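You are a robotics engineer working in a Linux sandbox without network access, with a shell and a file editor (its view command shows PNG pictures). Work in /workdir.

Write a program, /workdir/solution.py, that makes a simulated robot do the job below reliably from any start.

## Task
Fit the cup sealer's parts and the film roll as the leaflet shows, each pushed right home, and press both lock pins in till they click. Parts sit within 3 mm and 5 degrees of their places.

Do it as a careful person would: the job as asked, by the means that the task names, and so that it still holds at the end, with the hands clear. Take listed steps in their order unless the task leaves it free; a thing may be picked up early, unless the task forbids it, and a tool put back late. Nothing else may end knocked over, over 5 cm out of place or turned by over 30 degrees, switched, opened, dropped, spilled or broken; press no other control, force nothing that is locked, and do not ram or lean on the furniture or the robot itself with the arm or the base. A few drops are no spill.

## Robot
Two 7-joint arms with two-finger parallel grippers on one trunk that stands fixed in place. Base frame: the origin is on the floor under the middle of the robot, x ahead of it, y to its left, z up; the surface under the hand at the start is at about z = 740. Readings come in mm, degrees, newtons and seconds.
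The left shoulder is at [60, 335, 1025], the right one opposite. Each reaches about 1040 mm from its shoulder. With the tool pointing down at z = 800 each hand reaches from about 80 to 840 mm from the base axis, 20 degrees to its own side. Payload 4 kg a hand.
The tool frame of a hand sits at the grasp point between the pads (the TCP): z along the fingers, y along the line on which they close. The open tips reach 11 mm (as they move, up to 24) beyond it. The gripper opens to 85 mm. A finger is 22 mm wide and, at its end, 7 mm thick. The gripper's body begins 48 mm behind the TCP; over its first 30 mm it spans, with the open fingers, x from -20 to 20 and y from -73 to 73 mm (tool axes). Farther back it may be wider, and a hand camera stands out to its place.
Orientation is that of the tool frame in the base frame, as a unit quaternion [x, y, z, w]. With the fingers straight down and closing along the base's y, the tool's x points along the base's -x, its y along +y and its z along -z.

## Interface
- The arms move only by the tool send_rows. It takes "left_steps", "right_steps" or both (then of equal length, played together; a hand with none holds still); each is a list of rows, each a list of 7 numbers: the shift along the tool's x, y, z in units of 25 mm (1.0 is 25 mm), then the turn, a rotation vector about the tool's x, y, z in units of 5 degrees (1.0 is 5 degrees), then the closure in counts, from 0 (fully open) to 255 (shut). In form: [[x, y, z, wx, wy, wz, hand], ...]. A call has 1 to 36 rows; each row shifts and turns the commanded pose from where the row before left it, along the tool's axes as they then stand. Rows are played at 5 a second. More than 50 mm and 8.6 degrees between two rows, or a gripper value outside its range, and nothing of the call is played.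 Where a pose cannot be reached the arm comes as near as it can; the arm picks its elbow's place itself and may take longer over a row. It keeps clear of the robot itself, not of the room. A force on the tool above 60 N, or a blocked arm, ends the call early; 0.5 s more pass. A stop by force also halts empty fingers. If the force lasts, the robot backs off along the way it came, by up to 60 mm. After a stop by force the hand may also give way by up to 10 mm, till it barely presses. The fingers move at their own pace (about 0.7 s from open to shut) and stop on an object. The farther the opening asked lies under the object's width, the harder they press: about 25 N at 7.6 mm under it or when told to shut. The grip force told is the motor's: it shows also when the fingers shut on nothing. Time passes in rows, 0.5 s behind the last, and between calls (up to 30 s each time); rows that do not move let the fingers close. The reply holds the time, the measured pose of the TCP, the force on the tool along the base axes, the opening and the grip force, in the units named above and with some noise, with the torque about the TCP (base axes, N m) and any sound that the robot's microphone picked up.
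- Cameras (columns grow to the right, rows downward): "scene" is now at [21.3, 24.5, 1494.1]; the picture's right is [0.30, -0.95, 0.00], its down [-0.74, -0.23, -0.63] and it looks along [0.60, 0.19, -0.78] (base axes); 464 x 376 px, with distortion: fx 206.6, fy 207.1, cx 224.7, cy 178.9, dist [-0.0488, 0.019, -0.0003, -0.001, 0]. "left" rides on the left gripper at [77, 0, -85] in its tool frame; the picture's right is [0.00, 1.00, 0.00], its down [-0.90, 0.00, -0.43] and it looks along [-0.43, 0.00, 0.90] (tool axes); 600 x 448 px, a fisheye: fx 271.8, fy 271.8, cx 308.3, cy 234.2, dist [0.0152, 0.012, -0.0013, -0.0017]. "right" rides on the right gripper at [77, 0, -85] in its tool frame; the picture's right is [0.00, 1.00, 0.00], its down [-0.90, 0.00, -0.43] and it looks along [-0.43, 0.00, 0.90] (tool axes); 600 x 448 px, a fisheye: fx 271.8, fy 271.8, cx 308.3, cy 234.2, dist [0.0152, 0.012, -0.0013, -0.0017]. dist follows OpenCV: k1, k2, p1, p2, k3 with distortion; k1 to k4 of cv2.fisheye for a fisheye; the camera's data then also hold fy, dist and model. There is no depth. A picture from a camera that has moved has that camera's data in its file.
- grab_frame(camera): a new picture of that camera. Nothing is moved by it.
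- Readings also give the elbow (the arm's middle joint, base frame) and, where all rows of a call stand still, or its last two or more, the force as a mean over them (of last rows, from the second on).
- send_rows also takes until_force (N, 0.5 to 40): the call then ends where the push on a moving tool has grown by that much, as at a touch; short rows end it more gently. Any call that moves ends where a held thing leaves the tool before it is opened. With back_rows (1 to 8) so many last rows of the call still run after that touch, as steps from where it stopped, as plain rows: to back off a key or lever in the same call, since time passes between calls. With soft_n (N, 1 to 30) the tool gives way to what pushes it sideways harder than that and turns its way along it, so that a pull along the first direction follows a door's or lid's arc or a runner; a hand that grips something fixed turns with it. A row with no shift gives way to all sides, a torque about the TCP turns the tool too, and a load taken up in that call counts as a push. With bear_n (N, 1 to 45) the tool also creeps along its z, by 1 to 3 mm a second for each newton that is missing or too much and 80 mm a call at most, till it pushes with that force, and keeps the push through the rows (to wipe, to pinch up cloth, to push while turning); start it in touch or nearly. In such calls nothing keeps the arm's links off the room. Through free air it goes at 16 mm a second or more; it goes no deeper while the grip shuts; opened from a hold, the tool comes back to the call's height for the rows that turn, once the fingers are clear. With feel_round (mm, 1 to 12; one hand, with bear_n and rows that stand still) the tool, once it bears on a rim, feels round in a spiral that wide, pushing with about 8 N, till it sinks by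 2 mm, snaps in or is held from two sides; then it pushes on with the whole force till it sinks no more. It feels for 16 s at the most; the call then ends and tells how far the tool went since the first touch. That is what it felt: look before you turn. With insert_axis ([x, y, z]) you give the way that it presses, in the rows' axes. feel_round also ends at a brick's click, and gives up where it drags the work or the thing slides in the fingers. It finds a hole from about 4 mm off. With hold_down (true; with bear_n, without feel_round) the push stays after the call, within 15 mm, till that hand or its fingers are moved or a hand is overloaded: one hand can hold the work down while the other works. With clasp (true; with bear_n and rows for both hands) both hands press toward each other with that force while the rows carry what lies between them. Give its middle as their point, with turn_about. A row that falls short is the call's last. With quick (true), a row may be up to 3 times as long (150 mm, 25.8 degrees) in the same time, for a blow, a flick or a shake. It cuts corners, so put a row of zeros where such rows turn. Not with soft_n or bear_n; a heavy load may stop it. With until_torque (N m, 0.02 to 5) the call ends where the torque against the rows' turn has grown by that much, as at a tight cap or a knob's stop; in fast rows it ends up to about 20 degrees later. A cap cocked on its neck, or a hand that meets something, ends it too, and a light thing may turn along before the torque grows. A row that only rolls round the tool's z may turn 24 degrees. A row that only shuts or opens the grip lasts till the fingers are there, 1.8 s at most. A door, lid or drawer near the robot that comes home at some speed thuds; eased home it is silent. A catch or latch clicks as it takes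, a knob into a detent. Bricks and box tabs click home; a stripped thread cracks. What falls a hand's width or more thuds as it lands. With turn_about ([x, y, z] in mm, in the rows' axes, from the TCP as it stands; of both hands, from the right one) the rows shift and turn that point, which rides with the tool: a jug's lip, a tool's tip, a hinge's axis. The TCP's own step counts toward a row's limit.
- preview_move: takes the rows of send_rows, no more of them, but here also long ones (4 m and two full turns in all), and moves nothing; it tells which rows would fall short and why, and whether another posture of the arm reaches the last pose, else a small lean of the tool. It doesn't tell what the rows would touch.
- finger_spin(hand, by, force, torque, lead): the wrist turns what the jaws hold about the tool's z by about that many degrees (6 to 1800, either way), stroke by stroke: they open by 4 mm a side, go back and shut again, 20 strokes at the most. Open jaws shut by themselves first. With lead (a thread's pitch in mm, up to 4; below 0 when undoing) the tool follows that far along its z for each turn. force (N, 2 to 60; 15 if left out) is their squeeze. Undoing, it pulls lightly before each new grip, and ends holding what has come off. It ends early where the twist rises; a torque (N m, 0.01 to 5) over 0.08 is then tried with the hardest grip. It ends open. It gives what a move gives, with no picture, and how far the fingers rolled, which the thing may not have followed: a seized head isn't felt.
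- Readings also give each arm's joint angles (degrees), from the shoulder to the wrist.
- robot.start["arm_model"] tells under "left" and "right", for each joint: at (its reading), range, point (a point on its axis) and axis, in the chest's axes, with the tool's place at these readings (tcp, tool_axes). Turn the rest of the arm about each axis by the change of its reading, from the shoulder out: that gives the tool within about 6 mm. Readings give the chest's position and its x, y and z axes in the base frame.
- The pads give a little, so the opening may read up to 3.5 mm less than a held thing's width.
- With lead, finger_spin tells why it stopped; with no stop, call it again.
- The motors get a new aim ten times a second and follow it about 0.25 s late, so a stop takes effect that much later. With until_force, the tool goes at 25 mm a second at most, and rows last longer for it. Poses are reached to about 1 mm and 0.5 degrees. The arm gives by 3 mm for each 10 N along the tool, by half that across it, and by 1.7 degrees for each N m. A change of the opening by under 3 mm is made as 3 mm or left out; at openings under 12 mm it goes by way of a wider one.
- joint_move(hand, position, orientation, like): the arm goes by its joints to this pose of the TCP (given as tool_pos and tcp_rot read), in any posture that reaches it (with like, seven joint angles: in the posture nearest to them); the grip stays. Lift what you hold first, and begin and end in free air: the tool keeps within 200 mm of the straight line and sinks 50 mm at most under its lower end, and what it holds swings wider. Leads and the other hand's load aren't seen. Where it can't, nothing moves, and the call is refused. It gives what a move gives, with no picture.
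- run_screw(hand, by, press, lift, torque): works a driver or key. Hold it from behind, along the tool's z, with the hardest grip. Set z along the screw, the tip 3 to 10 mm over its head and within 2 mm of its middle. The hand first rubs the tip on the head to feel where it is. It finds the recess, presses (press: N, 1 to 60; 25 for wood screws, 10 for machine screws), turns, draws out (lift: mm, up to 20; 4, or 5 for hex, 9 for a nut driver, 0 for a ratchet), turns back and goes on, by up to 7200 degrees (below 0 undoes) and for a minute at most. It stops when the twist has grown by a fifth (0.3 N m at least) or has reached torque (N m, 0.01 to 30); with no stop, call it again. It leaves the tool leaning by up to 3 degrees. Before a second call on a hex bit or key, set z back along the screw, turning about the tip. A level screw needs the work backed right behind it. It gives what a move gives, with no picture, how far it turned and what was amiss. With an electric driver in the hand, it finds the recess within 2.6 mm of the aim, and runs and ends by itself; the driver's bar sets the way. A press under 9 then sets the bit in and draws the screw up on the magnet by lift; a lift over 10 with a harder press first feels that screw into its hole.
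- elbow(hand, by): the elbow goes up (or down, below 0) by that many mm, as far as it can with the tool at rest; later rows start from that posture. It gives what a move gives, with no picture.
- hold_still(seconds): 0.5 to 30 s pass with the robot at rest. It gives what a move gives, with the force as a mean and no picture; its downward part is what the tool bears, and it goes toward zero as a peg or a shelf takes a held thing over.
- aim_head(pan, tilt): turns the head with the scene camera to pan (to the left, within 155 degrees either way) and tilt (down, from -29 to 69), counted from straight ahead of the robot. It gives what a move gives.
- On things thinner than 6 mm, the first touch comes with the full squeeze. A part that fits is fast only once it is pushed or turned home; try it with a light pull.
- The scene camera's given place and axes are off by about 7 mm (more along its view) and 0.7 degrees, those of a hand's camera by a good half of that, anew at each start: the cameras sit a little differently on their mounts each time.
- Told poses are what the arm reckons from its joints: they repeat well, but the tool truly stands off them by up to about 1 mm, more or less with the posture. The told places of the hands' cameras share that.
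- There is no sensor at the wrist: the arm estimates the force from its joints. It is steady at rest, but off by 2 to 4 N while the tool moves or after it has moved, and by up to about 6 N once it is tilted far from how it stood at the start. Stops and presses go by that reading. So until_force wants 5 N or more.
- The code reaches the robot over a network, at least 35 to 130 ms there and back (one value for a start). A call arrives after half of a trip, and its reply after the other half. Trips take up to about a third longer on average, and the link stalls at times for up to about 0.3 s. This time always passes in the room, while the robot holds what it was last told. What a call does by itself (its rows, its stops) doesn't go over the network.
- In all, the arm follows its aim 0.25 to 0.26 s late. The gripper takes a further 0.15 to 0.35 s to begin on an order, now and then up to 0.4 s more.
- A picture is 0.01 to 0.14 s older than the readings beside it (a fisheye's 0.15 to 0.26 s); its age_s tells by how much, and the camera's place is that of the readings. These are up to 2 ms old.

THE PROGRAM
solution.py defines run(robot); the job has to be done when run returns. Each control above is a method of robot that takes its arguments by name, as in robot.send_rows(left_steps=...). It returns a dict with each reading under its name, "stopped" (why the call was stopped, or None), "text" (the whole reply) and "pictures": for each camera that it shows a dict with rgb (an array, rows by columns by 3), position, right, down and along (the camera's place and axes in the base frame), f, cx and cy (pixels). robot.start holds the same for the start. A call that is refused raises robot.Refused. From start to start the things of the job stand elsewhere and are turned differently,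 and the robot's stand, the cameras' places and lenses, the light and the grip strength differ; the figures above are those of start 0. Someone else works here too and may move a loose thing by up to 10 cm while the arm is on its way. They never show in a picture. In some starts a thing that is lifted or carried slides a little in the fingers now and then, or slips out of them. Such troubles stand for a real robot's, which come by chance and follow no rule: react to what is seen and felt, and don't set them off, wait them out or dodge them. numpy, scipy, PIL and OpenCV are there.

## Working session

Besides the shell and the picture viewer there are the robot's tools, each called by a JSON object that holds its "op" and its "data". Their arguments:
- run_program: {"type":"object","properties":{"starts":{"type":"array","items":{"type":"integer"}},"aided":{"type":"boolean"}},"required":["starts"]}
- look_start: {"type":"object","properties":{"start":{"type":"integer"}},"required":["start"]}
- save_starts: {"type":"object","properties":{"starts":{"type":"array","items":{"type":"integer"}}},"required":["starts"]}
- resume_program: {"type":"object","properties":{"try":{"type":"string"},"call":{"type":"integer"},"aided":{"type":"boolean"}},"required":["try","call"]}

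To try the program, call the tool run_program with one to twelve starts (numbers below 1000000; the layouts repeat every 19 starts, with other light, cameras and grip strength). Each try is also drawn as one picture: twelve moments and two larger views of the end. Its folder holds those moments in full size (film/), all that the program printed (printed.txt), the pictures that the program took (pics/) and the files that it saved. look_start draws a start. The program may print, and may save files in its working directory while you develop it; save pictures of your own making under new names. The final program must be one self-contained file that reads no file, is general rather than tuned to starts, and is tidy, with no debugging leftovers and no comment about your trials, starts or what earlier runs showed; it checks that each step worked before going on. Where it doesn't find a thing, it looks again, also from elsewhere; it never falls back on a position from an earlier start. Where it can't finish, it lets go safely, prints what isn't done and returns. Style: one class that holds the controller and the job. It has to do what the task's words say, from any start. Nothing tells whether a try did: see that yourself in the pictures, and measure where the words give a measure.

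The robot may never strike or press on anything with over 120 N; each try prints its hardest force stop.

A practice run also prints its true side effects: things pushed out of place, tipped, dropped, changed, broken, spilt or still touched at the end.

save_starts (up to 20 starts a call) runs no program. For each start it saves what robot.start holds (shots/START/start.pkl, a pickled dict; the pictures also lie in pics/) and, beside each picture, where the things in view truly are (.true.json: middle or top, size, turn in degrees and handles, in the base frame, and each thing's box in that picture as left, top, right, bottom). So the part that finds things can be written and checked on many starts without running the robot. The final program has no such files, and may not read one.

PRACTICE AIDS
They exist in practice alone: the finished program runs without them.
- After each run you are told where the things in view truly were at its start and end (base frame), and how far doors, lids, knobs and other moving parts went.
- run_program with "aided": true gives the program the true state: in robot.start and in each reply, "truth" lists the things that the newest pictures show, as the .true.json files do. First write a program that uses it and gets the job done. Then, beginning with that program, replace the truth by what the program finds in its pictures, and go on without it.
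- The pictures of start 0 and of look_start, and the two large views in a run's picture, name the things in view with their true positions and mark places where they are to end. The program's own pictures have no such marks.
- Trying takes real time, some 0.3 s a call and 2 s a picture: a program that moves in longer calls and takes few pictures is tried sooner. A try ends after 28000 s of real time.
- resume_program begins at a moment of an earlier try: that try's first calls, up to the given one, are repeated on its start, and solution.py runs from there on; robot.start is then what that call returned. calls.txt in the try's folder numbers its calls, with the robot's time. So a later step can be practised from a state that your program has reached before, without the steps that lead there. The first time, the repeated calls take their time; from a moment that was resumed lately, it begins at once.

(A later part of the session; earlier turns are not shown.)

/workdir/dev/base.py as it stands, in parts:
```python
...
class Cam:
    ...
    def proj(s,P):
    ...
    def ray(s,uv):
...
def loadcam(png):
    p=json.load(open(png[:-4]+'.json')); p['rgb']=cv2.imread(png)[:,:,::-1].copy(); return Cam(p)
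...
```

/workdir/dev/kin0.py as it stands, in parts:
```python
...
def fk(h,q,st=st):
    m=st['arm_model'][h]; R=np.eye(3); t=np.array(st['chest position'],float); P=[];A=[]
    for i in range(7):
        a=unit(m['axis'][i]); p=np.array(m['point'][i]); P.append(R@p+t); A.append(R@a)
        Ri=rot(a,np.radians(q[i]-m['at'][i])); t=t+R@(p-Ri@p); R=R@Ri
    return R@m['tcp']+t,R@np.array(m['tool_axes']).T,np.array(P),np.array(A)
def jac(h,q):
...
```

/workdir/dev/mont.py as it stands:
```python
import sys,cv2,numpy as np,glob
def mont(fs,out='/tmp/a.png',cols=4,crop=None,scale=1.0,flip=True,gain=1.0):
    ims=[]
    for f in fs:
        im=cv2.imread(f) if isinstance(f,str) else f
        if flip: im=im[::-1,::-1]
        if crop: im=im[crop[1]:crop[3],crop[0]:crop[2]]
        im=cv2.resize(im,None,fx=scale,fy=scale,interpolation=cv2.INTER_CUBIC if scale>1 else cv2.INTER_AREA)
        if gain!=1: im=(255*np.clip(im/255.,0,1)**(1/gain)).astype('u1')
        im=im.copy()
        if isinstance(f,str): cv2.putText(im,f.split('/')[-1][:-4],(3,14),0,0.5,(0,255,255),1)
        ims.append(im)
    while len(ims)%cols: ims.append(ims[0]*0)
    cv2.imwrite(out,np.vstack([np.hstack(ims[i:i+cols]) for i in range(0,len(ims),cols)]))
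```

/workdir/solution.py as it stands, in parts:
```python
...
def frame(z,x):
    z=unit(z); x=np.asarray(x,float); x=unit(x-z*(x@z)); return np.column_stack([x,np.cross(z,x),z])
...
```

```bash
cd /workdir/dev
cat > p1_geom.py <<'EOF'
"""Assembles the cup sealer as its leaflet shows: pan, ring, rollers, reel, spool and lock pins."""
from collections import namedtuple

import cv2
import numpy as np
from scipy import ndimage
from scipy.spatial.transform import Rotation

X, Y, Z = np.eye(3)
HANDS = ("left", "right")


# ---------------------------------------------------------------- poses (4 x 4, mm and degrees)

def unit(v):
    v = np.asarray(v, float)
    return v / np.maximum(np.linalg.norm(v, axis=-1, keepdims=True), 1e-12)


def pose(at=(0, 0, 0), axes=None):
    T = np.eye(4)
    T[:3, 3] = at
    if axes is not None:
        T[:3, :3] = axes
    return T


def shift(x=0.0, y=0.0, z=0.0):
    return pose((x, y, z))


def turn(axis, degrees):
    return pose(axes=Rotation.from_rotvec(np.radians(degrees) * np.asarray(axis, float)).as_matrix())


def aimed(at, z, x):
    """The pose at a point with its z along z and its x as near to x as can be."""
    z = unit(z)
    x = unit(x - z * np.dot(x, z))
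    return pose(at, np.column_stack([x, np.cross(z, x), z]))


def twist(v):
    """The pose of a shift v[:3] and a rotation vector v[3:]."""
    return pose(v[:3], Rotation.from_rotvec(v[3:6], degrees=True).as_matrix())


def untwist(T):
    return np.r_[T[:3, 3], Rotation.from_matrix(T[:3, :3]).as_rotvec(degrees=True)]


def inverse(T):
    return pose(-T[:3, 3] @ T[:3, :3], T[:3, :3].T)


def carry(T, points):
    return np.asarray(points, float) @ T[:3, :3].T + T[:3, 3]


def angle(a, b):
    return np.degrees(np.arccos(np.clip(np.dot(unit(a), unit(b)), -1, 1)))


def heading(degrees, rise=0.0):
    a, e = np.radians([degrees, rise])
    return np.array([np.cos(a) * np.cos(e), np.sin(a) * np.cos(e), np.sin(e)])


def line(A, B, step, turn_step=8.0):
    """Evenly spaced poses from A (left out) to B."""
    v = untwist(inverse(A) @ B)
    n = int(np.ceil(max(np.linalg.norm(v[:3]) / step, np.linalg.norm(v[3:]) / turn_step, 1)))
    return [A @ twist(v * i / n) for i in range(1, n + 1)]


# ---------------------------------------------------------------- solids

Solid = namedtuple("Solid", "middle half axis bore")  # axis None: a box; else a tube along that axis


def box(x, y, z):
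    ends = np.array([x, y, z], float)
    return Solid(ends.mean(1), np.abs(ends[:, 1] - ends[:, 0]) / 2, None, 0.0)


def tube(radius, span, bore=0.0, axis=2, at=(0, 0, 0)):
    middle, half = np.array(at, float), np.full(3, float(radius))
    middle[axis], half[axis] = np.mean(span), abs(span[1] - span[0]) / 2
    return Solid(middle, half, axis, bore)


def depth_outside(solid, points):
    """Signed distance of points from a solid."""
    d = np.abs(points - solid.middle)
    if solid.axis is None:
        d = d - solid.half
    else:
        a, b, c = solid.axis, (solid.axis + 1) % 3, (solid.axis + 2) % 3
        r = np.hypot(d[:, b], d[:, c])
        across = np.maximum(r - solid.half[b], solid.bore - r) if solid.bore else r - solid.half[b]
        d = np.column_stack([across, d[:, a] - solid.half[a]])
    return np.linalg.norm(np.maximum(d, 0), axis=1) + np.minimum(d.max(1), 0)


def clearance(balls, bodies, cap=40.0):
    """For sets of balls (n, m, 4), each set's least distance from the bodies [(solids, pose)], up to cap."""
    flat = balls.reshape(-1, 4)
    gap = np.full(len(flat), cap)
    reach = flat[:, 3:] + cap
    for solids, T in bodies:
        local = (flat[:, :3] - T[:3, 3]) @ T[:3, :3]
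        low = np.min([s.middle - s.half for s in solids], 0)
        high = np.max([s.middle + s.half for s in solids], 0)
        near = np.flatnonzero((np.abs(local - (low + high) / 2) < (high - low) / 2 + reach).all(1))
        local, radius, least = local[near], flat[near, 3], gap[near]
        for solid in solids if len(near) else ():
            least = np.minimum(least, depth_outside(solid, local) - radius)
        gap[near] = least
    return gap.reshape(balls.shape[:2]).min(1)


def chain(a, b, radius, spacing=None):
    """A row of balls from a to b."""
    a, b = np.asarray(a, float), np.asarray(b, float)
    n = int(np.ceil(np.linalg.norm(b - a) / (spacing or 1.2 * radius))) + 1
    return np.column_stack([np.linspace(a, b, n), np.full(n, radius)])


def balls_of(solids):
    """Balls that stand for the outlines of solids."""
    out = []
    for s in solids:
        if s.axis is None:
            for a in range(3):
                for i, j in ((1, 1), (1, -1), (-1, 1), (-1, -1)):
                    corner = np.roll([1, i, j], a) * s.half
                    out.append(chain(s.middle + corner, s.middle + corner * np.roll([-1, 1, 1], a), 0.5, 20))
        elif s.half[:2].min() < 25 and s.half[2] > s.half[0]:
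            end = Z * (s.half[2] - s.half[0] * 0.7)
            out.append(chain(s.middle - end, s.middle + end, s.half[0]))
        else:
            around = np.linspace(0, 360, int(s.half[0] / 3) + 6, endpoint=False)
            for spoke in (heading(a) * s.half[0] for a in around):
                out.append(chain(s.middle + spoke - Z * s.half[2], s.middle + spoke + Z * s.half[2], 0.5, 25))
    return np.vstack(out)


def carry_balls(T, balls):
    """Balls (m, 4) at each of the poses T (n, 4, 4)."""
    at = balls[:, :3] @ T[:, :3, :3].transpose(0, 2, 1) + T[:, None, :3, 3]
    return np.concatenate([at, np.broadcast_to(balls[:, 3:], at.shape[:2] + (1,))], 2)


# ---------------------------------------------------------------- the hand

CAMERA_MOUNT = aimed((77, 0, -85), (-0.4305, 0, 0.9026), Y)


def finger_tip(opening):
    """How far the tips reach beyond the TCP."""
    return np.sqrt(57.5 ** 2 - (opening / 2 - 5.7) ** 2) - 33.0


def hand_balls(opening):
    """The gripper, its camera and the wrist's camera housing, in the tool frame."""
    w, tip = opening / 2, finger_tip(opening)
    swing = 0.8 * (1 - opening / 85.4)
    knuckle = np.array([30.6 + 31.5 * np.cos(swing) + 6.1 * np.sin(swing), -83.5 + 31.5 * np.sin(swing) - 6.1 * np.cos(swing)])
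    half = [chain((x, w + 3.8, tip - 3.5), (x, w + 3.8, tip - 36), 3.8, 6) for x in (-7.3, 0, 7.3)]
    for x in (-7, 7):
        half.append(chain((x, w + 9, tip - 26), (x, w + 9, tip - 44), 6))
        half.append(chain((x, w + 9, tip - 44), (x, w + 25.5, tip - 51), 6.5))
        half.append(chain((x * 1.8, w + 7.5, tip - 44.5), (x * 1.8, 13.2, -77.5), 7, 11))
    half.append(chain((0, w + 25.5, tip - 51), (0, *knuckle), 8))
    half.append(chain((0, *knuckle), (0, 30, -83.5), 12))
    half = np.vstack(half)
    body = [chain((x, -22, -88), (x, 22, -88), 22, 15) for x in (-12, 12)]
    body += [chain((0, 0, -112), (0, 0, -140), 41), chain((40, 0, -115), (77, 0, -100), 22),
             chain((58, -32, -165), (58, 32, -165), 22)]
    return np.vstack([half, half * (1, -1, 1, 1)] + body)


# ---------------------------------------------------------------- the arms

Arm = namedtuple("Arm", "points axes tool limits")  # joints' points and axes and the tool, all at zero readings


def joint_frames(arm, q):
    """For postures q (n, 7): the joints' points and axes (n, 7, 3) and the tool's poses."""
    q = np.radians(np.atleast_2d(q))
    R, t = np.broadcast_to(np.eye(3), (len(q), 3, 3)), np.zeros((len(q), 3))
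    points, axes = [], []
    for i, (point, axis) in enumerate(zip(arm.points, arm.axes)):
        points.append(R @ point + t)
        axes.append(R @ axis)
        K = np.cross(np.eye(3), axis)
        R = R @ (np.eye(3) + np.sin(q[:, i, None, None]) * K + (1 - np.cos(q[:, i, None, None])) * (K @ K))
        t = points[-1] - R @ point
    T = np.zeros((len(q), 4, 4))
    T[:, :3, :3], T[:, :3, 3], T[:, 3, 3] = R, t, 1
    return np.stack(points, 1), np.stack(axes, 1), T @ arm.tool


def arm_from(model, chest):
    read = Arm(carry(chest, model["point"]), unit(model["axis"]) @ chest[:3, :3].T,
               chest @ pose(model["tcp"], Rotation.from_matrix(np.transpose(model["tool_axes"])).as_matrix()),
               np.array(model["range"], float))
    points, axes, tool = joint_frames(read, -np.array(model["at"]))
    return Arm(points[0], axes[0], tool[0], read.limits)


def follow(arm, q, goals, rounds=2):
    """Brings postures to poses by the least joint motion, as the robot does; also gives what is left over."""
    for i in range(rounds + 1):
        points, axes, T = joint_frames(arm, q)
        swing = np.cross(T[:, :3, :3], goals[..., :3, :3], axis=-2).sum(-1) / 2
        miss = np.concatenate([goals[..., :3, 3] - T[:, :3, 3], 300 * swing], 1)
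        if i == rounds:
            return q, np.linalg.norm(miss, axis=1)
        J = np.concatenate([np.cross(axes, T[:, None, :3, 3] - points), 300 * axes], 2)
        step = J @ np.linalg.solve(J.transpose(0, 2, 1) @ J + 40 * np.eye(6), miss[..., None])
        q = q + np.degrees(step[..., 0])


def postures(arm, goals, swivels=np.arange(-105, 106, 15)):
    """Many postures for each of the poses: the index of each one's pose, and its joint angles."""
    def about(axis, t):
        return Rotation.from_rotvec(t[:, None] * axis).as_matrix()

    upper, fore = (np.linalg.norm(arm.points[i + 2] - arm.points[i]) for i in (1, 3))
    index = np.repeat(np.arange(len(goals)), len(swivels))
    G, swivel = np.asarray(goals)[index], np.radians(np.tile(swivels, len(goals)))[:, None]
    wrist = G[:, :3, 3] - G[:, :3, 2] * np.linalg.norm(arm.tool[:3, 3] - arm.points[5]) - arm.points[1]
    span = np.clip(np.linalg.norm(wrist, axis=1, keepdims=True), upper - fore + 1, upper + fore - 1)
    n = unit(wrist)
    up = unit(Z - n * n[:, 2:])
    along = (span ** 2 + upper ** 2 - fore ** 2) / (2 * span)
    elbow = n * along + np.sqrt(upper ** 2 - along ** 2) * (np.cos(swivel) * up + np.sin(swivel) * np.cross(n, up))
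    t = [np.arctan2(elbow[:, 1], elbow[:, 0]), np.arccos(elbow[:, 2] / upper)]
    R = about(Z, t[0]) @ about(Y, t[1])
    f = np.einsum("nij,ni->nj", R, unit(n * span - elbow))
    t += [np.arctan2(f[:, 1], f[:, 0]), np.arccos(np.clip(f[:, 2], -1, 1))]
    M = (R @ about(Z, t[2]) @ about(Y, t[3])).transpose(0, 2, 1) @ G[:, :3, :3] @ arm.tool[:3, :3].T
    t += [np.arctan2(M[:, 1, 2], M[:, 0, 2]), np.arccos(np.clip(M[:, 2, 2], -1, 1)), np.arctan2(M[:, 2, 1], -M[:, 2, 0])]
    q = np.degrees(np.column_stack(t)) * np.sign(arm.axes @ (Y + Z))
    q, left_over = follow(arm, q, G, 4)
    q, index = q[left_over < 1], index[left_over < 1]
    for first in (0, 4):
        twin = q.copy()
        twin[:, first:first + 3] = q[:, first:first + 3] * (1, -1, 1) + (180, 0, 180)
        q, index = np.vstack([q, twin]), np.r_[index, index]
    q = (q + 180) % 360 - 180
    keep = (slack(arm, q) > 0) & (np.abs(q[:, 0]) < 125)
    return index[keep], q[keep]


JOINT_RESERVE = np.array([25, 15, 25, 4, 25, 6, 25])


def slack(arm, q):
    """Degrees that postures have left before a joint comes too near its limit."""
    return (np.minimum(q - arm.limits[:, 0], arm.limits[:, 1] - q) - JOINT_RESERVE).min(-1)


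def link_balls(points):
    """The upper arm, forearm and wrist of postures, from their joints' points."""
    out = []
    for a, b, shares, radius in ((1, 3, np.linspace(0.3, 1, 8), 54), (3, 5, np.linspace(0.14, 1, 8), 49),
                                 (5, 6, np.linspace(0.25, 0.9, 4), 45)):
        at = points[:, a, None] + shares[:, None] * (points[:, b] - points[:, a])[:, None]
        out.append(np.concatenate([at, np.full(at.shape[:2] + (1,), radius)], 2))
    return np.concatenate(out, 1)
EOF
cat > e3.py <<'EOF'
import json
TABLE=740.
SEALER=[box((-110,110),(-140,140),(0,12)),box((-150,150),(126,140),(138,282)),box((-85,85),(122,140),(0,140)),
 box((-57,57),(3,130),(165,300)),box((-15,15),(-12,5),(225,255)),box((-15,15),(0,120),(300,400)),
 box((-66,66),(-40,130),(0,148)),tube(66,(130,148),at=(0,-90,0))]+[tube(8,(-60,130),axis=1,at=(x,0,240)) for x in(-118,118)]+[tube(4,(-20,130),axis=1,at=(x,0,156)) for x in(-82,82)]
class Dev:
    def __init__(s,robot):
        s.r=robot; s.now=robot.start; st=robot.start
        chest=pose(st['chest position'],np.transpose(st['chest axes']))
        s.arm={h:arm_from(st['arm_model'][h],chest) for h in HANDS}
        s.bodies=[([box((-400,1500),(-1500,1500),(0,TABLE)),box((-200,60),(-90,90),(700,1600))],pose())]
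        for t in st['truth']['things'] if isinstance(st['truth'],dict) else st['truth']:
            c=t['centre']; T=pose((c[0],c[1],TABLE))@turn(Z,t['yaw']); w=t['size']
            if t['name']=='cup sealer': s.bodies.append((SEALER,T)); s.S=T
            else: s.bodies.append(([box((-w[0]/2,w[0]/2),(-w[1]/2,w[1]/2),(0,t['foot_top_z'][1]-TABLE))],T))
            if t['name']=='guide roller': rx,ry=c[:2]
        s.bodies.append(([box((0,200),(-230,230),(0,320))],pose((rx+85,ry+630,TABLE))@turn(Y,25)))
        s.rng=np.random.default_rng(0)
    def q(s,h): return np.array(s.now[h+'_joint angles'],float)
    def tool(s,h): return pose(s.now[h+'_tool_pos'],Rotation.from_quat(s.now[h+'_tcp_rot']).as_matrix())
    def gap(s,h,q):
        P,_,T=joint_frames(s.arm[h],q); o=HANDS[h=='left']
        Po,_,To=joint_frames(s.arm[o],s.q(o)); Po=Po[0]; oth=[]
        for a,b,r in ((Po[0],Po[1],55),(Po[1],Po[3],55),(Po[3],Po[5],50),(Po[5],To[0,:3,3],85)):
            oth.append(([tube(r,(-30,np.linalg.norm(b-a)+30))],aimed(a,b-a,np.array([.3,.8,.1]))))
        return np.minimum(clearance(carry_balls(T,hand_balls(85)),s.bodies+oth),clearance(link_balls(P),s.bodies+oth)-10)
    def seg(s,h,a,b):
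        n=int(np.abs(b-a).max()/2)+2; return s.gap(h,np.linspace(a,b,n)).min()>8
    def go(s,h,goals,cost=None):
        i,q=postures(s.arm[h],goals)
        if len(q)==0: print('no ik'); return False
        g=s.gap(h,q); q0=s.q(h)
        c=np.abs(q-q0).sum(1)*0.3-np.minimum(g,30)*3+(0 if cost is None else np.array(cost)[i])-joint_frames(s.arm[h],q)[0][:,3,2]*0.1
        c[g<10]=1e9
        for k in np.argsort(c)[:4]:
            if c[k]>1e8: break
            path=None
            if s.seg(h,q0,q[k]): path=[q[k]]
            else:
                for t in range(60):
                    m=(q0+q[k])/2+s.rng.normal(size=7)*(8+t/2)
                    if slack(s.arm[h],m)>-3 and s.gap(h,m)[0]>20 and s.seg(h,q0,m) and s.seg(h,m,q[k]): path=[m,q[k]]; break
            if path is None: continue
            for b in path:
                a=s.q(h); n=int(np.abs(b-a).max()/70)+1
                for m in np.linspace(a,b,n+1)[1:]:
                    T=joint_frames(s.arm[h],m)[2][0] if not np.allclose(m,q[k]) else goals[i[k]]
                    t0=s.now['clock']
                    try: s.now=s.r.joint_move(hand=h,position=T[:3,3].tolist(),orientation=Rotation.from_matrix(T[:3,:3]).as_quat().tolist(),like=m.tolist())
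                    except s.r.Refused as e: print('REFUSED',e,m.round()); return False
                    print(h,'dt %.1f'%(s.now['clock']-t0),'step %.0f'%(np.abs(b-a).max()/n),'dq',np.round(s.q(h)-m),'err',untwist(inverse(T)@s.tool(h)).round(1),s.now['stopped'] or '')
            return True
        print('no path',g.max()); return False
    def view(s,h,t,dist,az,el,rolls=(0,180,90,-90)):
        t=np.array(t,float); goals=[];cost=[]
        for da in (0,-15,15):
          for de in (0,8,16):
            al=heading(az+da,-min(el+de,89.9))
            for r in rolls:
              for off in (10,25):
                goals.append(aimed(t-al*dist,al,heading(az+da-90))@turn(Z,r)@turn(X,-off)@inverse(CAMERA_MOUNT)); cost.append(abs(da)*2+de*6+off)
        if s.go(h,goals,cost):
            s.r.hold_still(seconds=0.5); s.r.grab_frame(camera=h); return True
def run(robot):
    d=Dev(robot); S=d.S; yaw=-94+90
    L=lambda *p: carry(S,p)
    park={'left':[aimed((330,480,1100),-Z,heading(a)) for a in (0,45,-45)],'right':[aimed((330,-480,1100),-Z,heading(a)) for a in (0,45,-45)]}
    d.go('right',park['right'])
    for h,sg in (('left',1),('right',-1)):
        for t,dist,az,el in (((0,0,150),420,0,85),((0,0,170),350,-20,45),((0,0,170),330,-60,35),((0,20,150),330,-90,15),((0,0,170),330,-110,50),
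              ((-118,-45,240),130,0,89),((-118,-45,240),130,-40,55),((-118,-45,240),140,-90,5),((-100,60,200),200,-20,10),((0,-90,146),190,0,80),((0,-90,10),200,-60,30),((0,-90,10),220,-15,25)):
            d.view(h,L(t[0]*sg,t[1],t[2]),dist,yaw+az*sg,el)
        if h=='left':
            d.view(h,(297,408,765),190,-90,3); d.view(h,(297,408,765),190,-130,3); d.view(h,(485,384,785),200,-90,3); d.view(h,(297,408,770),160,0,89); d.view(h,(402,263,811),250,-120,5)
            d.view(h,(300,270,765),150,30,20)
            d.view(h,(0,0,900),450,-150,10)
        else:
            d.view(h,(344,-379,757),180,90,3); d.view(h,(300,-243,757),170,120,10); d.view(h,(641,-315,820),220,90,3); d.view(h,(641,-315,893),150,0,89)
            T=d.tool('left')
            for az,el in ((90,0),(45,0),(135,10)): d.view(h,carry(T,(0,0,-90)),300,az,el)
        d.go(h,park[h])
EOF
cat p1_geom.py e3.py > ../solution.py
```

```text
(no output)
```

{"op": "run_program", "data": {"starts": [1], "aided": true}}

```text
start 1: the program ran to its end; ended at 259 s after 128 calls; force stops 0; side effects: none; picture: runs/005_start1/film.png
truly, at the start (base frame, mm): cup sealer middle [477.0, -2.0, 938.0], turned -94.0 degrees; drip pan middle [348.0, -243.0, 755.0], turned -90.0 degrees; cup ring middle [344.0, -379.0, 757.0], turned -79.0 degrees; guide roller middle [516.0, -220.0, 813.0], turned -90.0 degrees; guide roller middle [516.0, -285.0, 813.0], turned -90.0 degrees; inner reel disc middle [485.0, 384.0, 783.0], turned -89.0 degrees; sealing film roll middle [402.0, 263.0, 811.0], turned -89.0 degrees; outer reel disc middle [297.0, 408.0, 767.0], turned 118.0 degrees; take-up spool middle [641.0, -315.0, 816.0], turned 75.0 degrees; lock pin middle [328.0, 276.0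, 768.0], turned 172.0 degrees; lock pin middle [260.0, 257.0, 754.0], turned 97.0 degrees; right sealer tray middle [416.0, -305.0, 758.0], turned -90.0 degrees
truly, at the end (base frame, mm): cup sealer middle [477.0, -2.0, 938.0], turned -94.0 degrees; drip pan middle [348.0, -243.0, 755.0], turned -90.0 degrees; cup ring middle [344.0, -379.0, 757.0], turned -79.0 degrees; guide roller middle [516.0, -220.0, 813.0], turned -90.0 degrees; guide roller middle [516.0, -285.0, 813.0], turned -90.0 degrees; inner reel disc middle [485.0, 384.0, 783.0], turned -89.0 degrees; sealing film roll middle [402.0, 263.0, 811.0], turned -89.0 degrees; outer reel disc middle [297.0, 408.0, 767.0], turned 118.0 degrees; take-up spool middle [641.0, -315.0, 816.0], turned 75.0 degrees; lock pin middle [328.0, 276.0, 768.0], turned 172.0 degrees; lock pin middle [260.0, 257.0, 754.0], turned 97.0 degrees; left sealer tray middle [401.0, 328.0, 751.0], turned -89.0 degrees; right sealer tray middle [416.0, -305.0, 758.0], turned -90.0 degrees
0.3 -0.2] 
right dt 5.7 step 59 dq [-0.  1. -1.  0.  3. -0. -3.] err [ 0.2  0.3 -0.2 -0.  -0.1  0.1] 
right dt 4.4 step 40 dq [-0.  1. -0. -0.  1.  0. -1.] err [-0.4 -0.2 -0.1 -0.1  0.3  0.1] 
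REFUSED it found no way there; nothing moved [-67. 107. -73. 116.  -5.  38. 117.]
right dt 3.5 step 46 dq [ 0.  0. -0. -0.  1.  1. -1.] err [ 0.6  0.6 -0.2  0.1 -0.2  0.3] 
right dt 2.7 step 37 dq [ 0. -1.  1. -0. -0. -1.  0.] err [ 0.2  0.3  0.4  0.1 -0.2 -0. ] 
right dt 2.7 step 37 dq [ 0. -1.  1. -0.  0. -1. -1.] err [-0.3 -0.1 -0.   0.1 -0.1  0.2] 
right dt 4.9 step 40 dq [ 1. -1.  2.  0. -1. -1.  0.] err [ 0.1  0.3  0.1  0.1 -0.2 -0. ] 
right dt 2.7 step 40 dq [-1.  1. -1.  0.  1.  0. -1.] err [-0.4 -0.4  0.1  0.   0.1 -0.2] 
no path 7.483595052391408
no path 6.8113375470461
REFUSED it found no way there; nothing moved [ -7.  12. -62. 128.  -4.  97. -21.]
right dt 4.7 step 22 dq [-0. -0.  0.  0. -1. -0.  0.] err [ 0.   0.1  0.1 -0.2  0.   0.1] 
right dt 2.4 step 36 dq [-0.  0. -0. -0.  0. -0. -0.] err [-0.   0.1 -0.2  0.4  0.1  0.2] 
right dt 2.4 step 36 dq [ 1. -0.  1. -0. -1.  0.  1.] err [-0.1  0.1 -0.5  0.  -0.  -0.1] 
right dt 3.7 step 28 dq [ 0.  0. -0. -0.  0.  0. -0.] err [ 0.2 -0.2 -0.5 -0.1  0.2  0. ] 
right dt 2.9 step 46 dq [ 0.  0. -0. -0.  0.  0. -0.] err [ 0.3  0.   0.5 -0.  -0.1 -0.1] 
right dt 4.1 step 32 dq [ 0. -0.  1. -0. -1.  0.  0.] err [ 0.2  0.1  0.1 -0.1  0.2  0.1] 
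right dt 2.9 step 42 dq [ 0.  0.  1. -0. -1.  0.  0.] err [-0.2 -0.1 -0.5 -0.2  0.1 -0.1] 
right dt 6.1 step 61 dq [ 5.  2.  5.  5.  4. -3. -6.] err [34.3 57.7 27.3 -3.   3.3 -0.1] 
right dt 2.8 step 36 dq [ 1. -0.  2. -0. -7.  0.  6.] err [ 0.4 -0.9 -0.5 -0.1 -0.   0. ] 
right dt 2.4 step 36 dq [-0. -1.  1.  0. -7. -0.  6.] err [ 0.3 -0.2 -0.9  0.  -0.1 -0.1] 
right dt 6.9 step 66 dq [-0.  0.  0. -0. -0. -0.  0.] err [-0.7 -0.1  0.   0.1 -0.1  0. ] 
right dt 4.0 step 66 dq [-0.  0.  0.  0.  1. -0. -1.] err [-0.5 -0.5  0.2  0.3 -0.   0.2] 
right dt 4.0 step 66 dq [ 1. -1.  2. -0.  1.  0. -3.] err [ 0.5  0.1 -0.   0.  -0.2  0.1] 
right dt 4.0 step 66 dq [ 2. -2.  4. -0.  2.  1. -4.] err [-0.2 -0.3  0.4  0.1  0.1  0.2] 
right dt 5.3 step 61 dq [-0. -0.  0.  0. -1. -0.  1.] err [-0.1  0.9 -0.3 -0.3  0.1  0. ] 
right dt 3.9 step 61 dq [ 0. -0.  1.  0. -1.  0.  1.] err [ 0.2 -0.1 -0.1  0.1  0.2 -0.1] 
right dt 4.0 step 45 dq [-0.  0. -0. -0. -0.  0.  0.] err [-0.3  0.5 -0.7  0.  -0.  -0.1] 
right dt 2.7 step 38 dq [ 0.  0. -4. -0. -0. -0. -4.] err [-0.1  1.1 -0.2  0.3  0.   0.1]
```

```bash
cd /workdir/dev; grep -v "dt " ../runs/005_start1/printed.txt; awk '{print $1,$3,$5}' ../runs/005_start1/printed.txt | head -0; python3 -c "
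from mont import *
fs=sorted(glob.glob('../runs/005_start1/pics/*left.png'))[1:]
print(len(fs))
mont(fs,'/tmp/a.png',5,(50,0,560,400),0.76,gain=1.4,flip=False)
fs=sorted(glob.glob('../runs/005_start1/pics/*right.png'))[1:]
mont(fs,'/tmp/b.png',5,(50,0,560,400),0.76,gain=1.4,flip=False)
"
```

```text
no path 8.251013967545962
no path -1.8556907770038644
REFUSED it found no way there; nothing moved [ -4.  24.  -6. 142.   3.  68. -78.]
no path 14.297272223465438
REFUSED it found no way there; nothing moved [-67. 107. -73. 116.  -5.  38. 117.]
no path 7.483595052391408
no path 6.8113375470461
REFUSED it found no way there; nothing moved [ -7.  12. -62. 128.  -4.  97. -21.]
15
```

View /tmp/a.png

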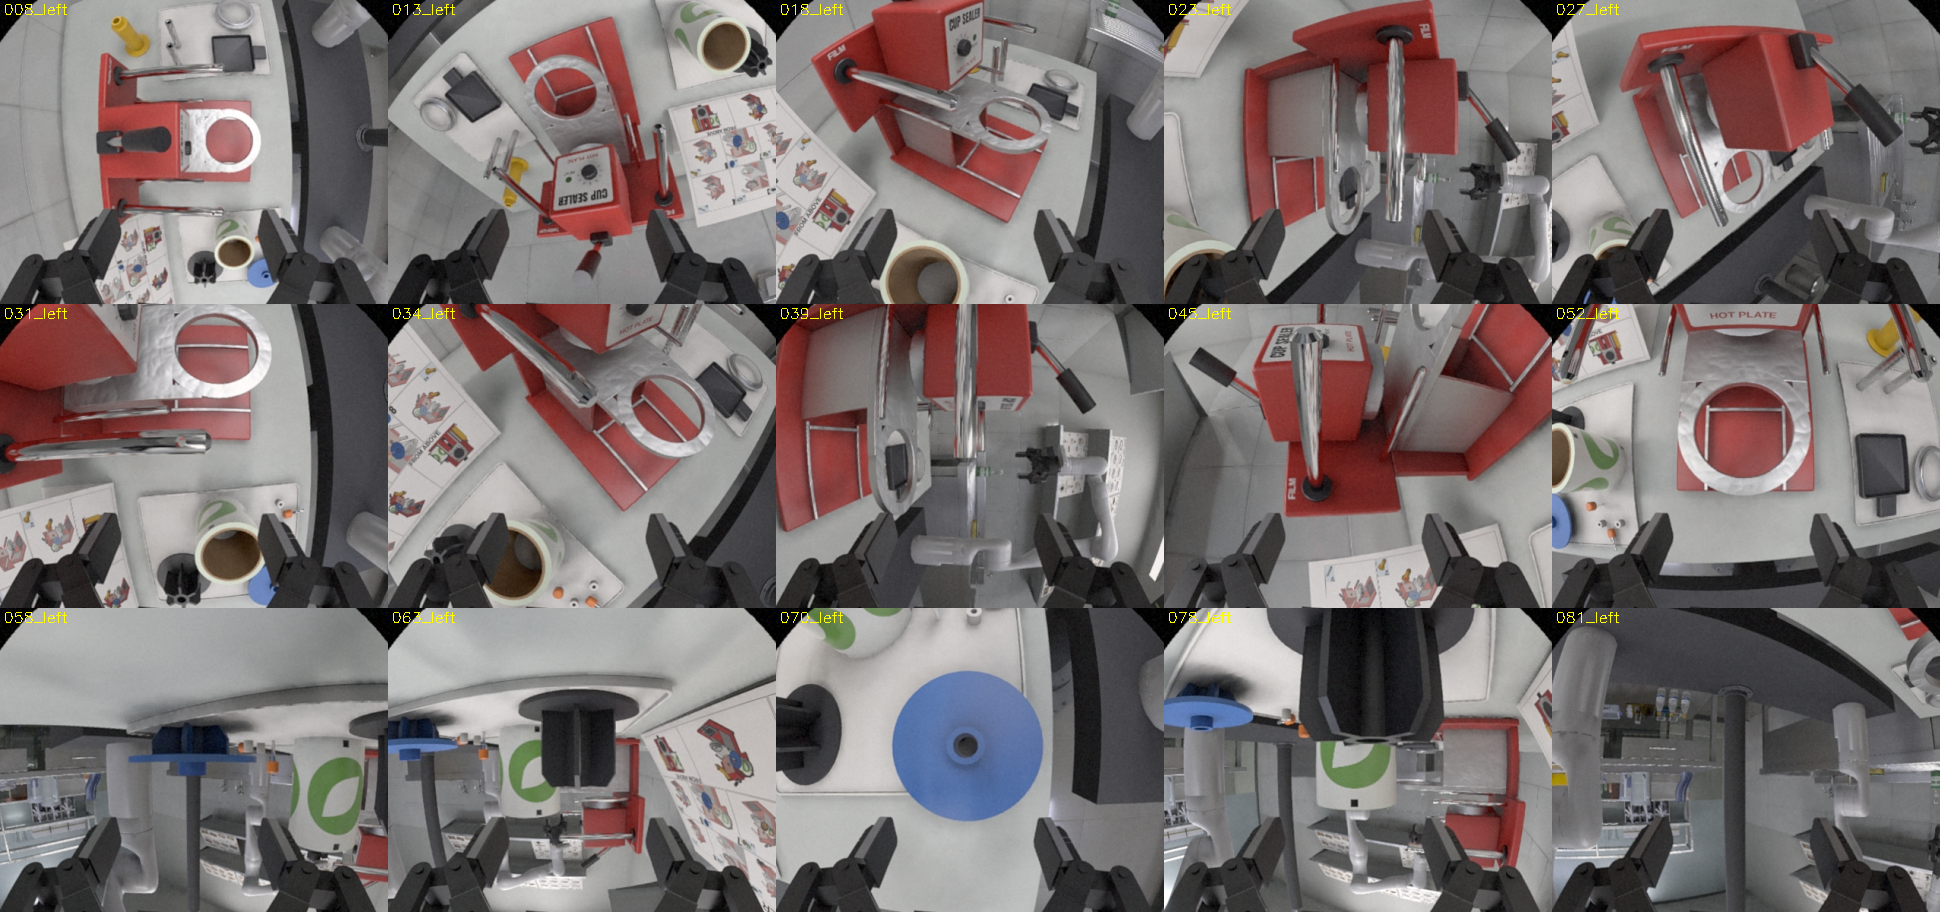

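View /tmp/b.png

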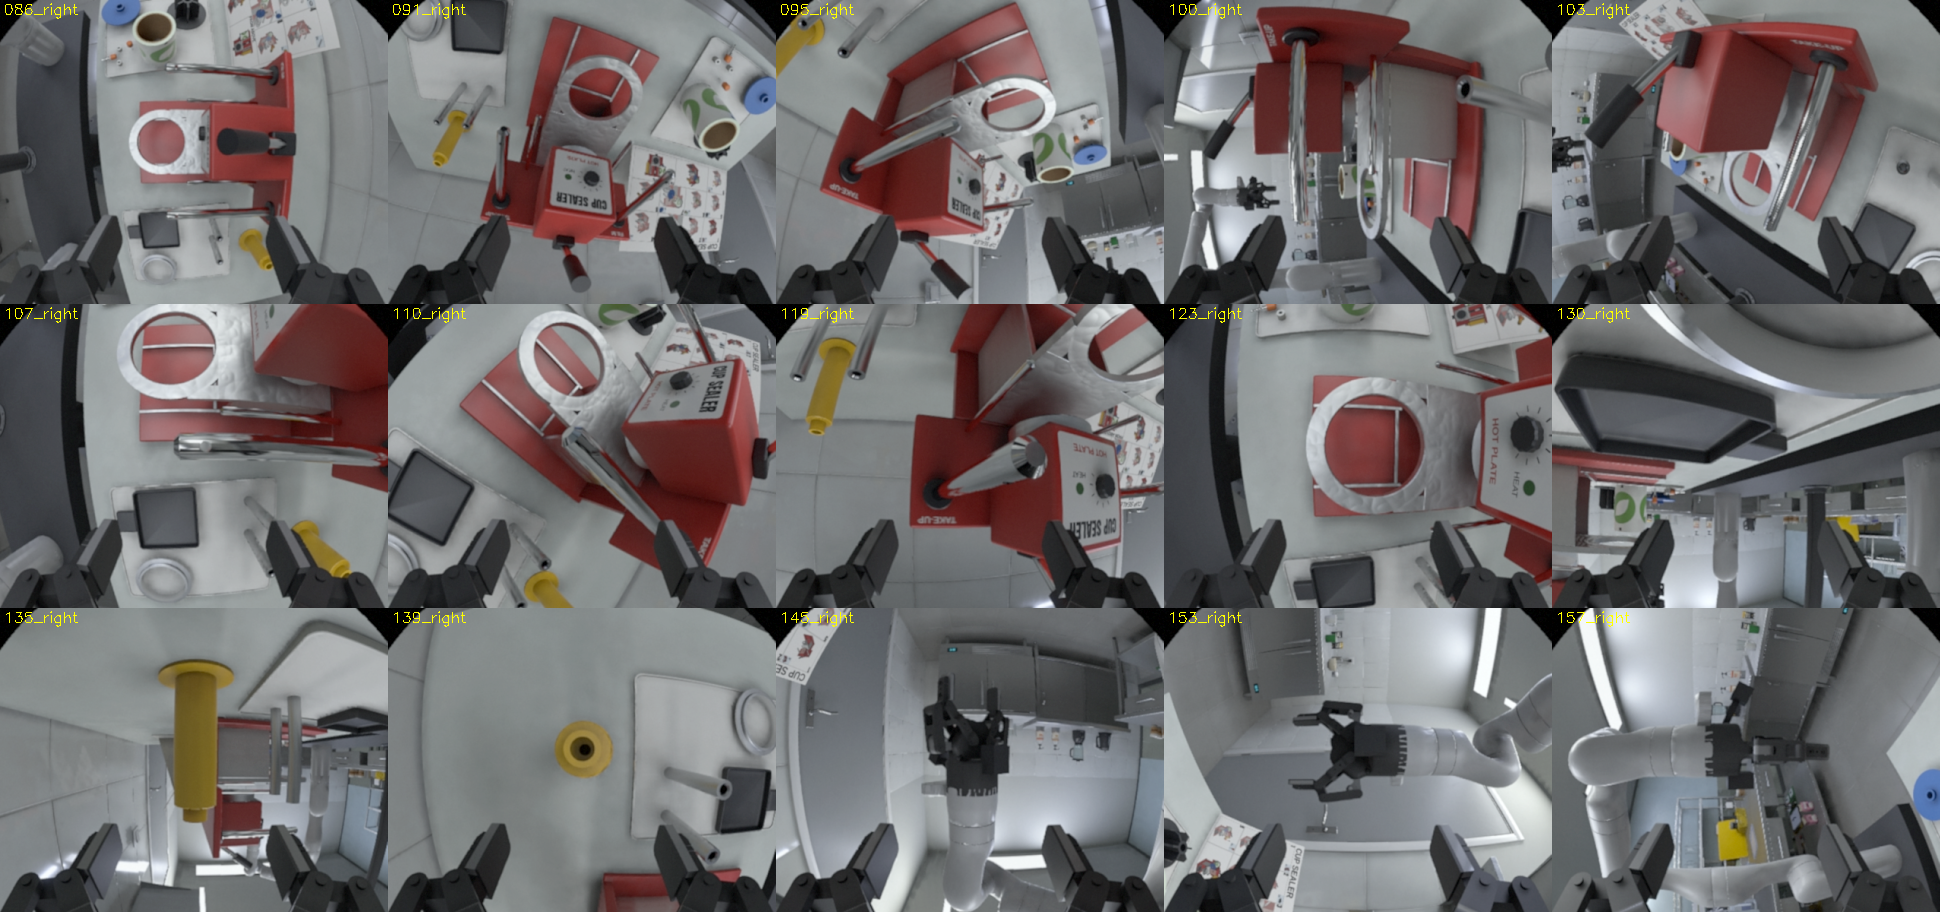

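```bash
cd /workdir/dev; cat > ba.py <<'EOF'
from base import *
import glob,sys
from scipy.optimize import least_squares
from scipy.sparse import lil_matrix
np.set_printoptions(precision=2,suppress=True,linewidth=150)
fs=sorted(glob.glob('../runs/003_start1/pics/*t.png'))+[f for f in sorted(glob.glob('../runs/005_start1/pics/*t.png')) if '000_' not in f]+[f for f in sorted(glob.glob('../runs/004_start1/pics/*t.png')) if '000_' not in f and (int(f.split('/')[-1][:3])<25 or int(f.split('/')[-1][:3])>38)]
cams=[loadcam(f) for f in fs]; hand=np.array([int('right' in f) for f in fs])
sift=cv2.SIFT_create(3000,contrastThreshold=0.02)
mask=np.zeros((448,600),np.uint8); cv2.circle(mask,(308,234),300,255,-1); mask[265:,:225]=0; mask[265:,375:]=0; mask[385:]=0
K=[]
for c in cams:
    g=cv2.cvtColor(c.rgb,cv2.COLOR_RGB2GRAY); k,d=sift.detectAndCompute(g,mask); uv=np.array([p.pt for p in k])-0.25; K.append((uv,d,c.ray(uv)))
M=[]
for i in range(len(cams)):
  for j in range(i):
    b=cams[i].p-cams[j].p
    if np.linalg.norm(b)<20: continue
    m=cv2.BFMatcher().knnMatch(K[i][1],K[j][1],k=2); m=np.array([(a.queryIdx,a.trainIdx) for a,c in m if a.distance<0.7*c.distance]).reshape(-1,2)
    if len(m)<4: continue
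    r1,r2=K[i][2][m[:,0]],K[j][2][m[:,1]]; n=np.cross(r1,r2); s=np.linalg.norm(n,axis=1); 
    t1=np.einsum('ij,ij->i',np.cross(-b,r2),n)/s**2; t2=np.einsum('ij,ij->i',np.cross(-b,r1),n)/s**2
    ok=(np.abs(n@b)/s<8+0.015*t1)&(t1>60)&(t2>60)&(t1<2500)&(s>0.05)
    if ok.sum()>=4:
        m=m[ok][:40]; M+= [(i,j,*K[i][0][a],*K[j][0][b]) for a,b in m]
M=np.array(M); I,J=M[:,0].astype(int),M[:,1].astype(int); print(len(M),len(cams))
P0=np.array([c.p for c in cams]); R0=np.array([c.R for c in cams]); c0=cams[0]
def poses(x):
    he=x[:12].reshape(2,6)[hand]+x[18:].reshape(-1,6)
    return P0+np.einsum('nij,nj->ni',R0,he[:,:3]),R0@Rot.from_rotvec(he[:,3:],degrees=True).as_matrix()
import copy
def rays(uv,h,x):
    out=np.zeros((len(uv),3))
    for k in (0,1):
        c=copy.copy(cams[list(hand).index(k)]); c.R=np.eye(3); c.f*=1+x[12+3*k]/100; c.fy*=1+x[12+3*k]/100; c.cx+=x[13+3*k]; c.cy+=x[14+3*k]; out[h==k]=c.ray(uv[h==k])
    return out
def res(x,si):
    P,R=poses(x); r1=np.einsum('nij,nj->ni',R[I],rays(M[:,2:4],hand[I],x)); r2=np.einsum('nij,nj->ni',R[J],rays(M[:,4:6],hand[J],x))
    b=P[I]-P[J]; b/=np.linalg.norm(b,axis=1,keepdims=True); e=np.einsum('ij,ij->i',np.cross(r1,r2),b)/np.sqrt((np.cross(b,r1)**2).sum(1)+(np.cross(b,r2)**2).sum(1))*272
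    e=e/0.4; e=np.sign(e)*np.sqrt(np.log1p(e*e)) 
    return np.r_[e*0.6,x[12:18]/si,(x[18:].reshape(-1,6)/[.6,.6,.6,.1,.1,.1]).ravel()]
x=np.zeros(18+6*len(cams))
S=lil_matrix((len(M)+6+6*len(cams),len(x)))
S[:len(M),:18]=1
for k in range(6): S[np.arange(len(M)),18+6*I+k]=1; S[np.arange(len(M)),18+6*J+k]=1
for k in range(6+6*len(cams)): S[len(M)+k,12+k]=1
for si in (3,0.001):
    r=least_squares(res,x,args=(si,),jac_sparsity=S,max_nfev=60,x_scale='jac'); x=r.x
    print(r.cost,x[:12].reshape(2,6),x[12:18],'pose sd',x[18:].reshape(-1,6).std(0),np.median(np.abs(r.fun[:len(M)]))/0.6*0.4)
P,R=poses(x); pickle.dump({f:(p,r) for f,p,r in zip(fs,P,R)},open('ba1.pkl','wb'))
EOF
time python3 ba.py
```

```text
17038 73
2138.6801021970286 [[ 4.93  1.9   0.41 -0.25 -0.18 -0.  ]
 [ 1.74 -0.46  7.    0.14 -0.16 -0.4 ]] [ 0.07 -0.41  0.1   0.04 -0.68 -0.18] pose sd [0.27 0.21 0.21 0.04 0.03 0.03] 0.17133648484202535
2140.5202924835226 [[ 5.04  1.86  0.59 -0.23 -0.11  0.  ]
 [ 1.8  -0.51  7.09  0.09 -0.02 -0.38]] [ 0. -0.  0.  0. -0. -0.] pose sd [0.27 0.21 0.2  0.03 0.04 0.03] 0.17146526405655665
real	1m32.601s
user	1m56.002s
sys	0m1.527s
```

```bash
cd /workdir/dev; cat > rect.py <<'EOF'
from base import *
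from p1_geom import *
import glob
np.set_printoptions(precision=2,suppress=True,linewidth=170)
BA=pickle.load(open('/workdir/dev/ba1.pkl','rb'))
def bc(run,n):
    f=[k for k in BA if f'/{run:03d}_start1/pics/{n:03d}_' in k][0]; c=loadcam(f); c.p,c.R=BA[f]; return c
S1=pose((477,-2,740))@turn(Z,-94)
def rect(c,T,ax,val,ur,vr,s=3,grid=10,gain=1.4):
    # plane normal axis ax at val; u,v = the other two axes in order
    a,b=[i for i in range(3) if i!=ax]
    u=np.arange(ur[0],ur[1],1/s); v=np.arange(vr[1],vr[0],-1/s); U,V=np.meshgrid(u,v); P=np.zeros(U.shape+(3,)); P[...,a]=U;P[...,b]=V;P[...,ax]=val
    uv=c.proj(carry(T,P)).astype('f4'); im=cv2.remap(c.rgb,uv[...,0],uv[...,1],cv2.INTER_CUBIC)[:,:,::-1]
    im=np.ascontiguousarray((255*(im/255.)**(1/gain)).astype('u1'))
    for x in range(int(np.ceil(ur[0]/grid))*grid,int(ur[1]),grid):
        for y in range(int(np.ceil(vr[0]/grid))*grid,int(vr[1]),grid): cv2.circle(im,(round((x-ur[0])*s),round((vr[1]-y)*s)),1,(0,255,0) if x and y else (0,255,255),-1)
        if x%(2*grid)==0: cv2.putText(im,str(x),(round((x-ur[0])*s)-10,im.shape[0]-3),0,0.38,(255,255,0),1)
    for y in range(int(np.ceil(vr[0]/grid))*grid,int(vr[1]),grid):
        if y%(2*grid)==0: cv2.putText(im,str(y),(0,round((vr[1]-y)*s)+4),0,0.38,(255,255,0),1)
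    return im
def tile(ims,cols,out='/tmp/a.png'):
    rows=[]
    for i in range(0,len(ims),cols):
        r=ims[i:i+cols]; H=max(m.shape[0] for m in r); rows.append(np.hstack([np.pad(m,((0,H-m.shape[0]),(0,4),(0,0))) for m in r]))
    W=max(r.shape[1] for r in rows); cv2.imwrite(out,np.vstack([np.pad(r,((0,4),(0,W-r.shape[1]),(0,0))) for r in rows]))
EOF
python3 -c "
from rect import *
tile([rect(bc(5,52),S1,2,146,(-100,100),(-160,20)),rect(bc(3,59),S1,2,12,(-120,120),(-160,20),2.6),rect(bc(5,23),S1,0,-57,(-150,150),(0,400),1.7,20),
rect(bc(3,52),S1,1,3,(-80,80),(150,320)),rect(bc(5,119),S1,1,128,(40,170),(120,300)),rect(bc(5,39),S1,0,-118,(-75,-15),(220,260),7,5),rect(bc(5,31),S1,2,247,(-138,-98),(-75,-15),8,5)],4)
"
```

```text
(no output)
```

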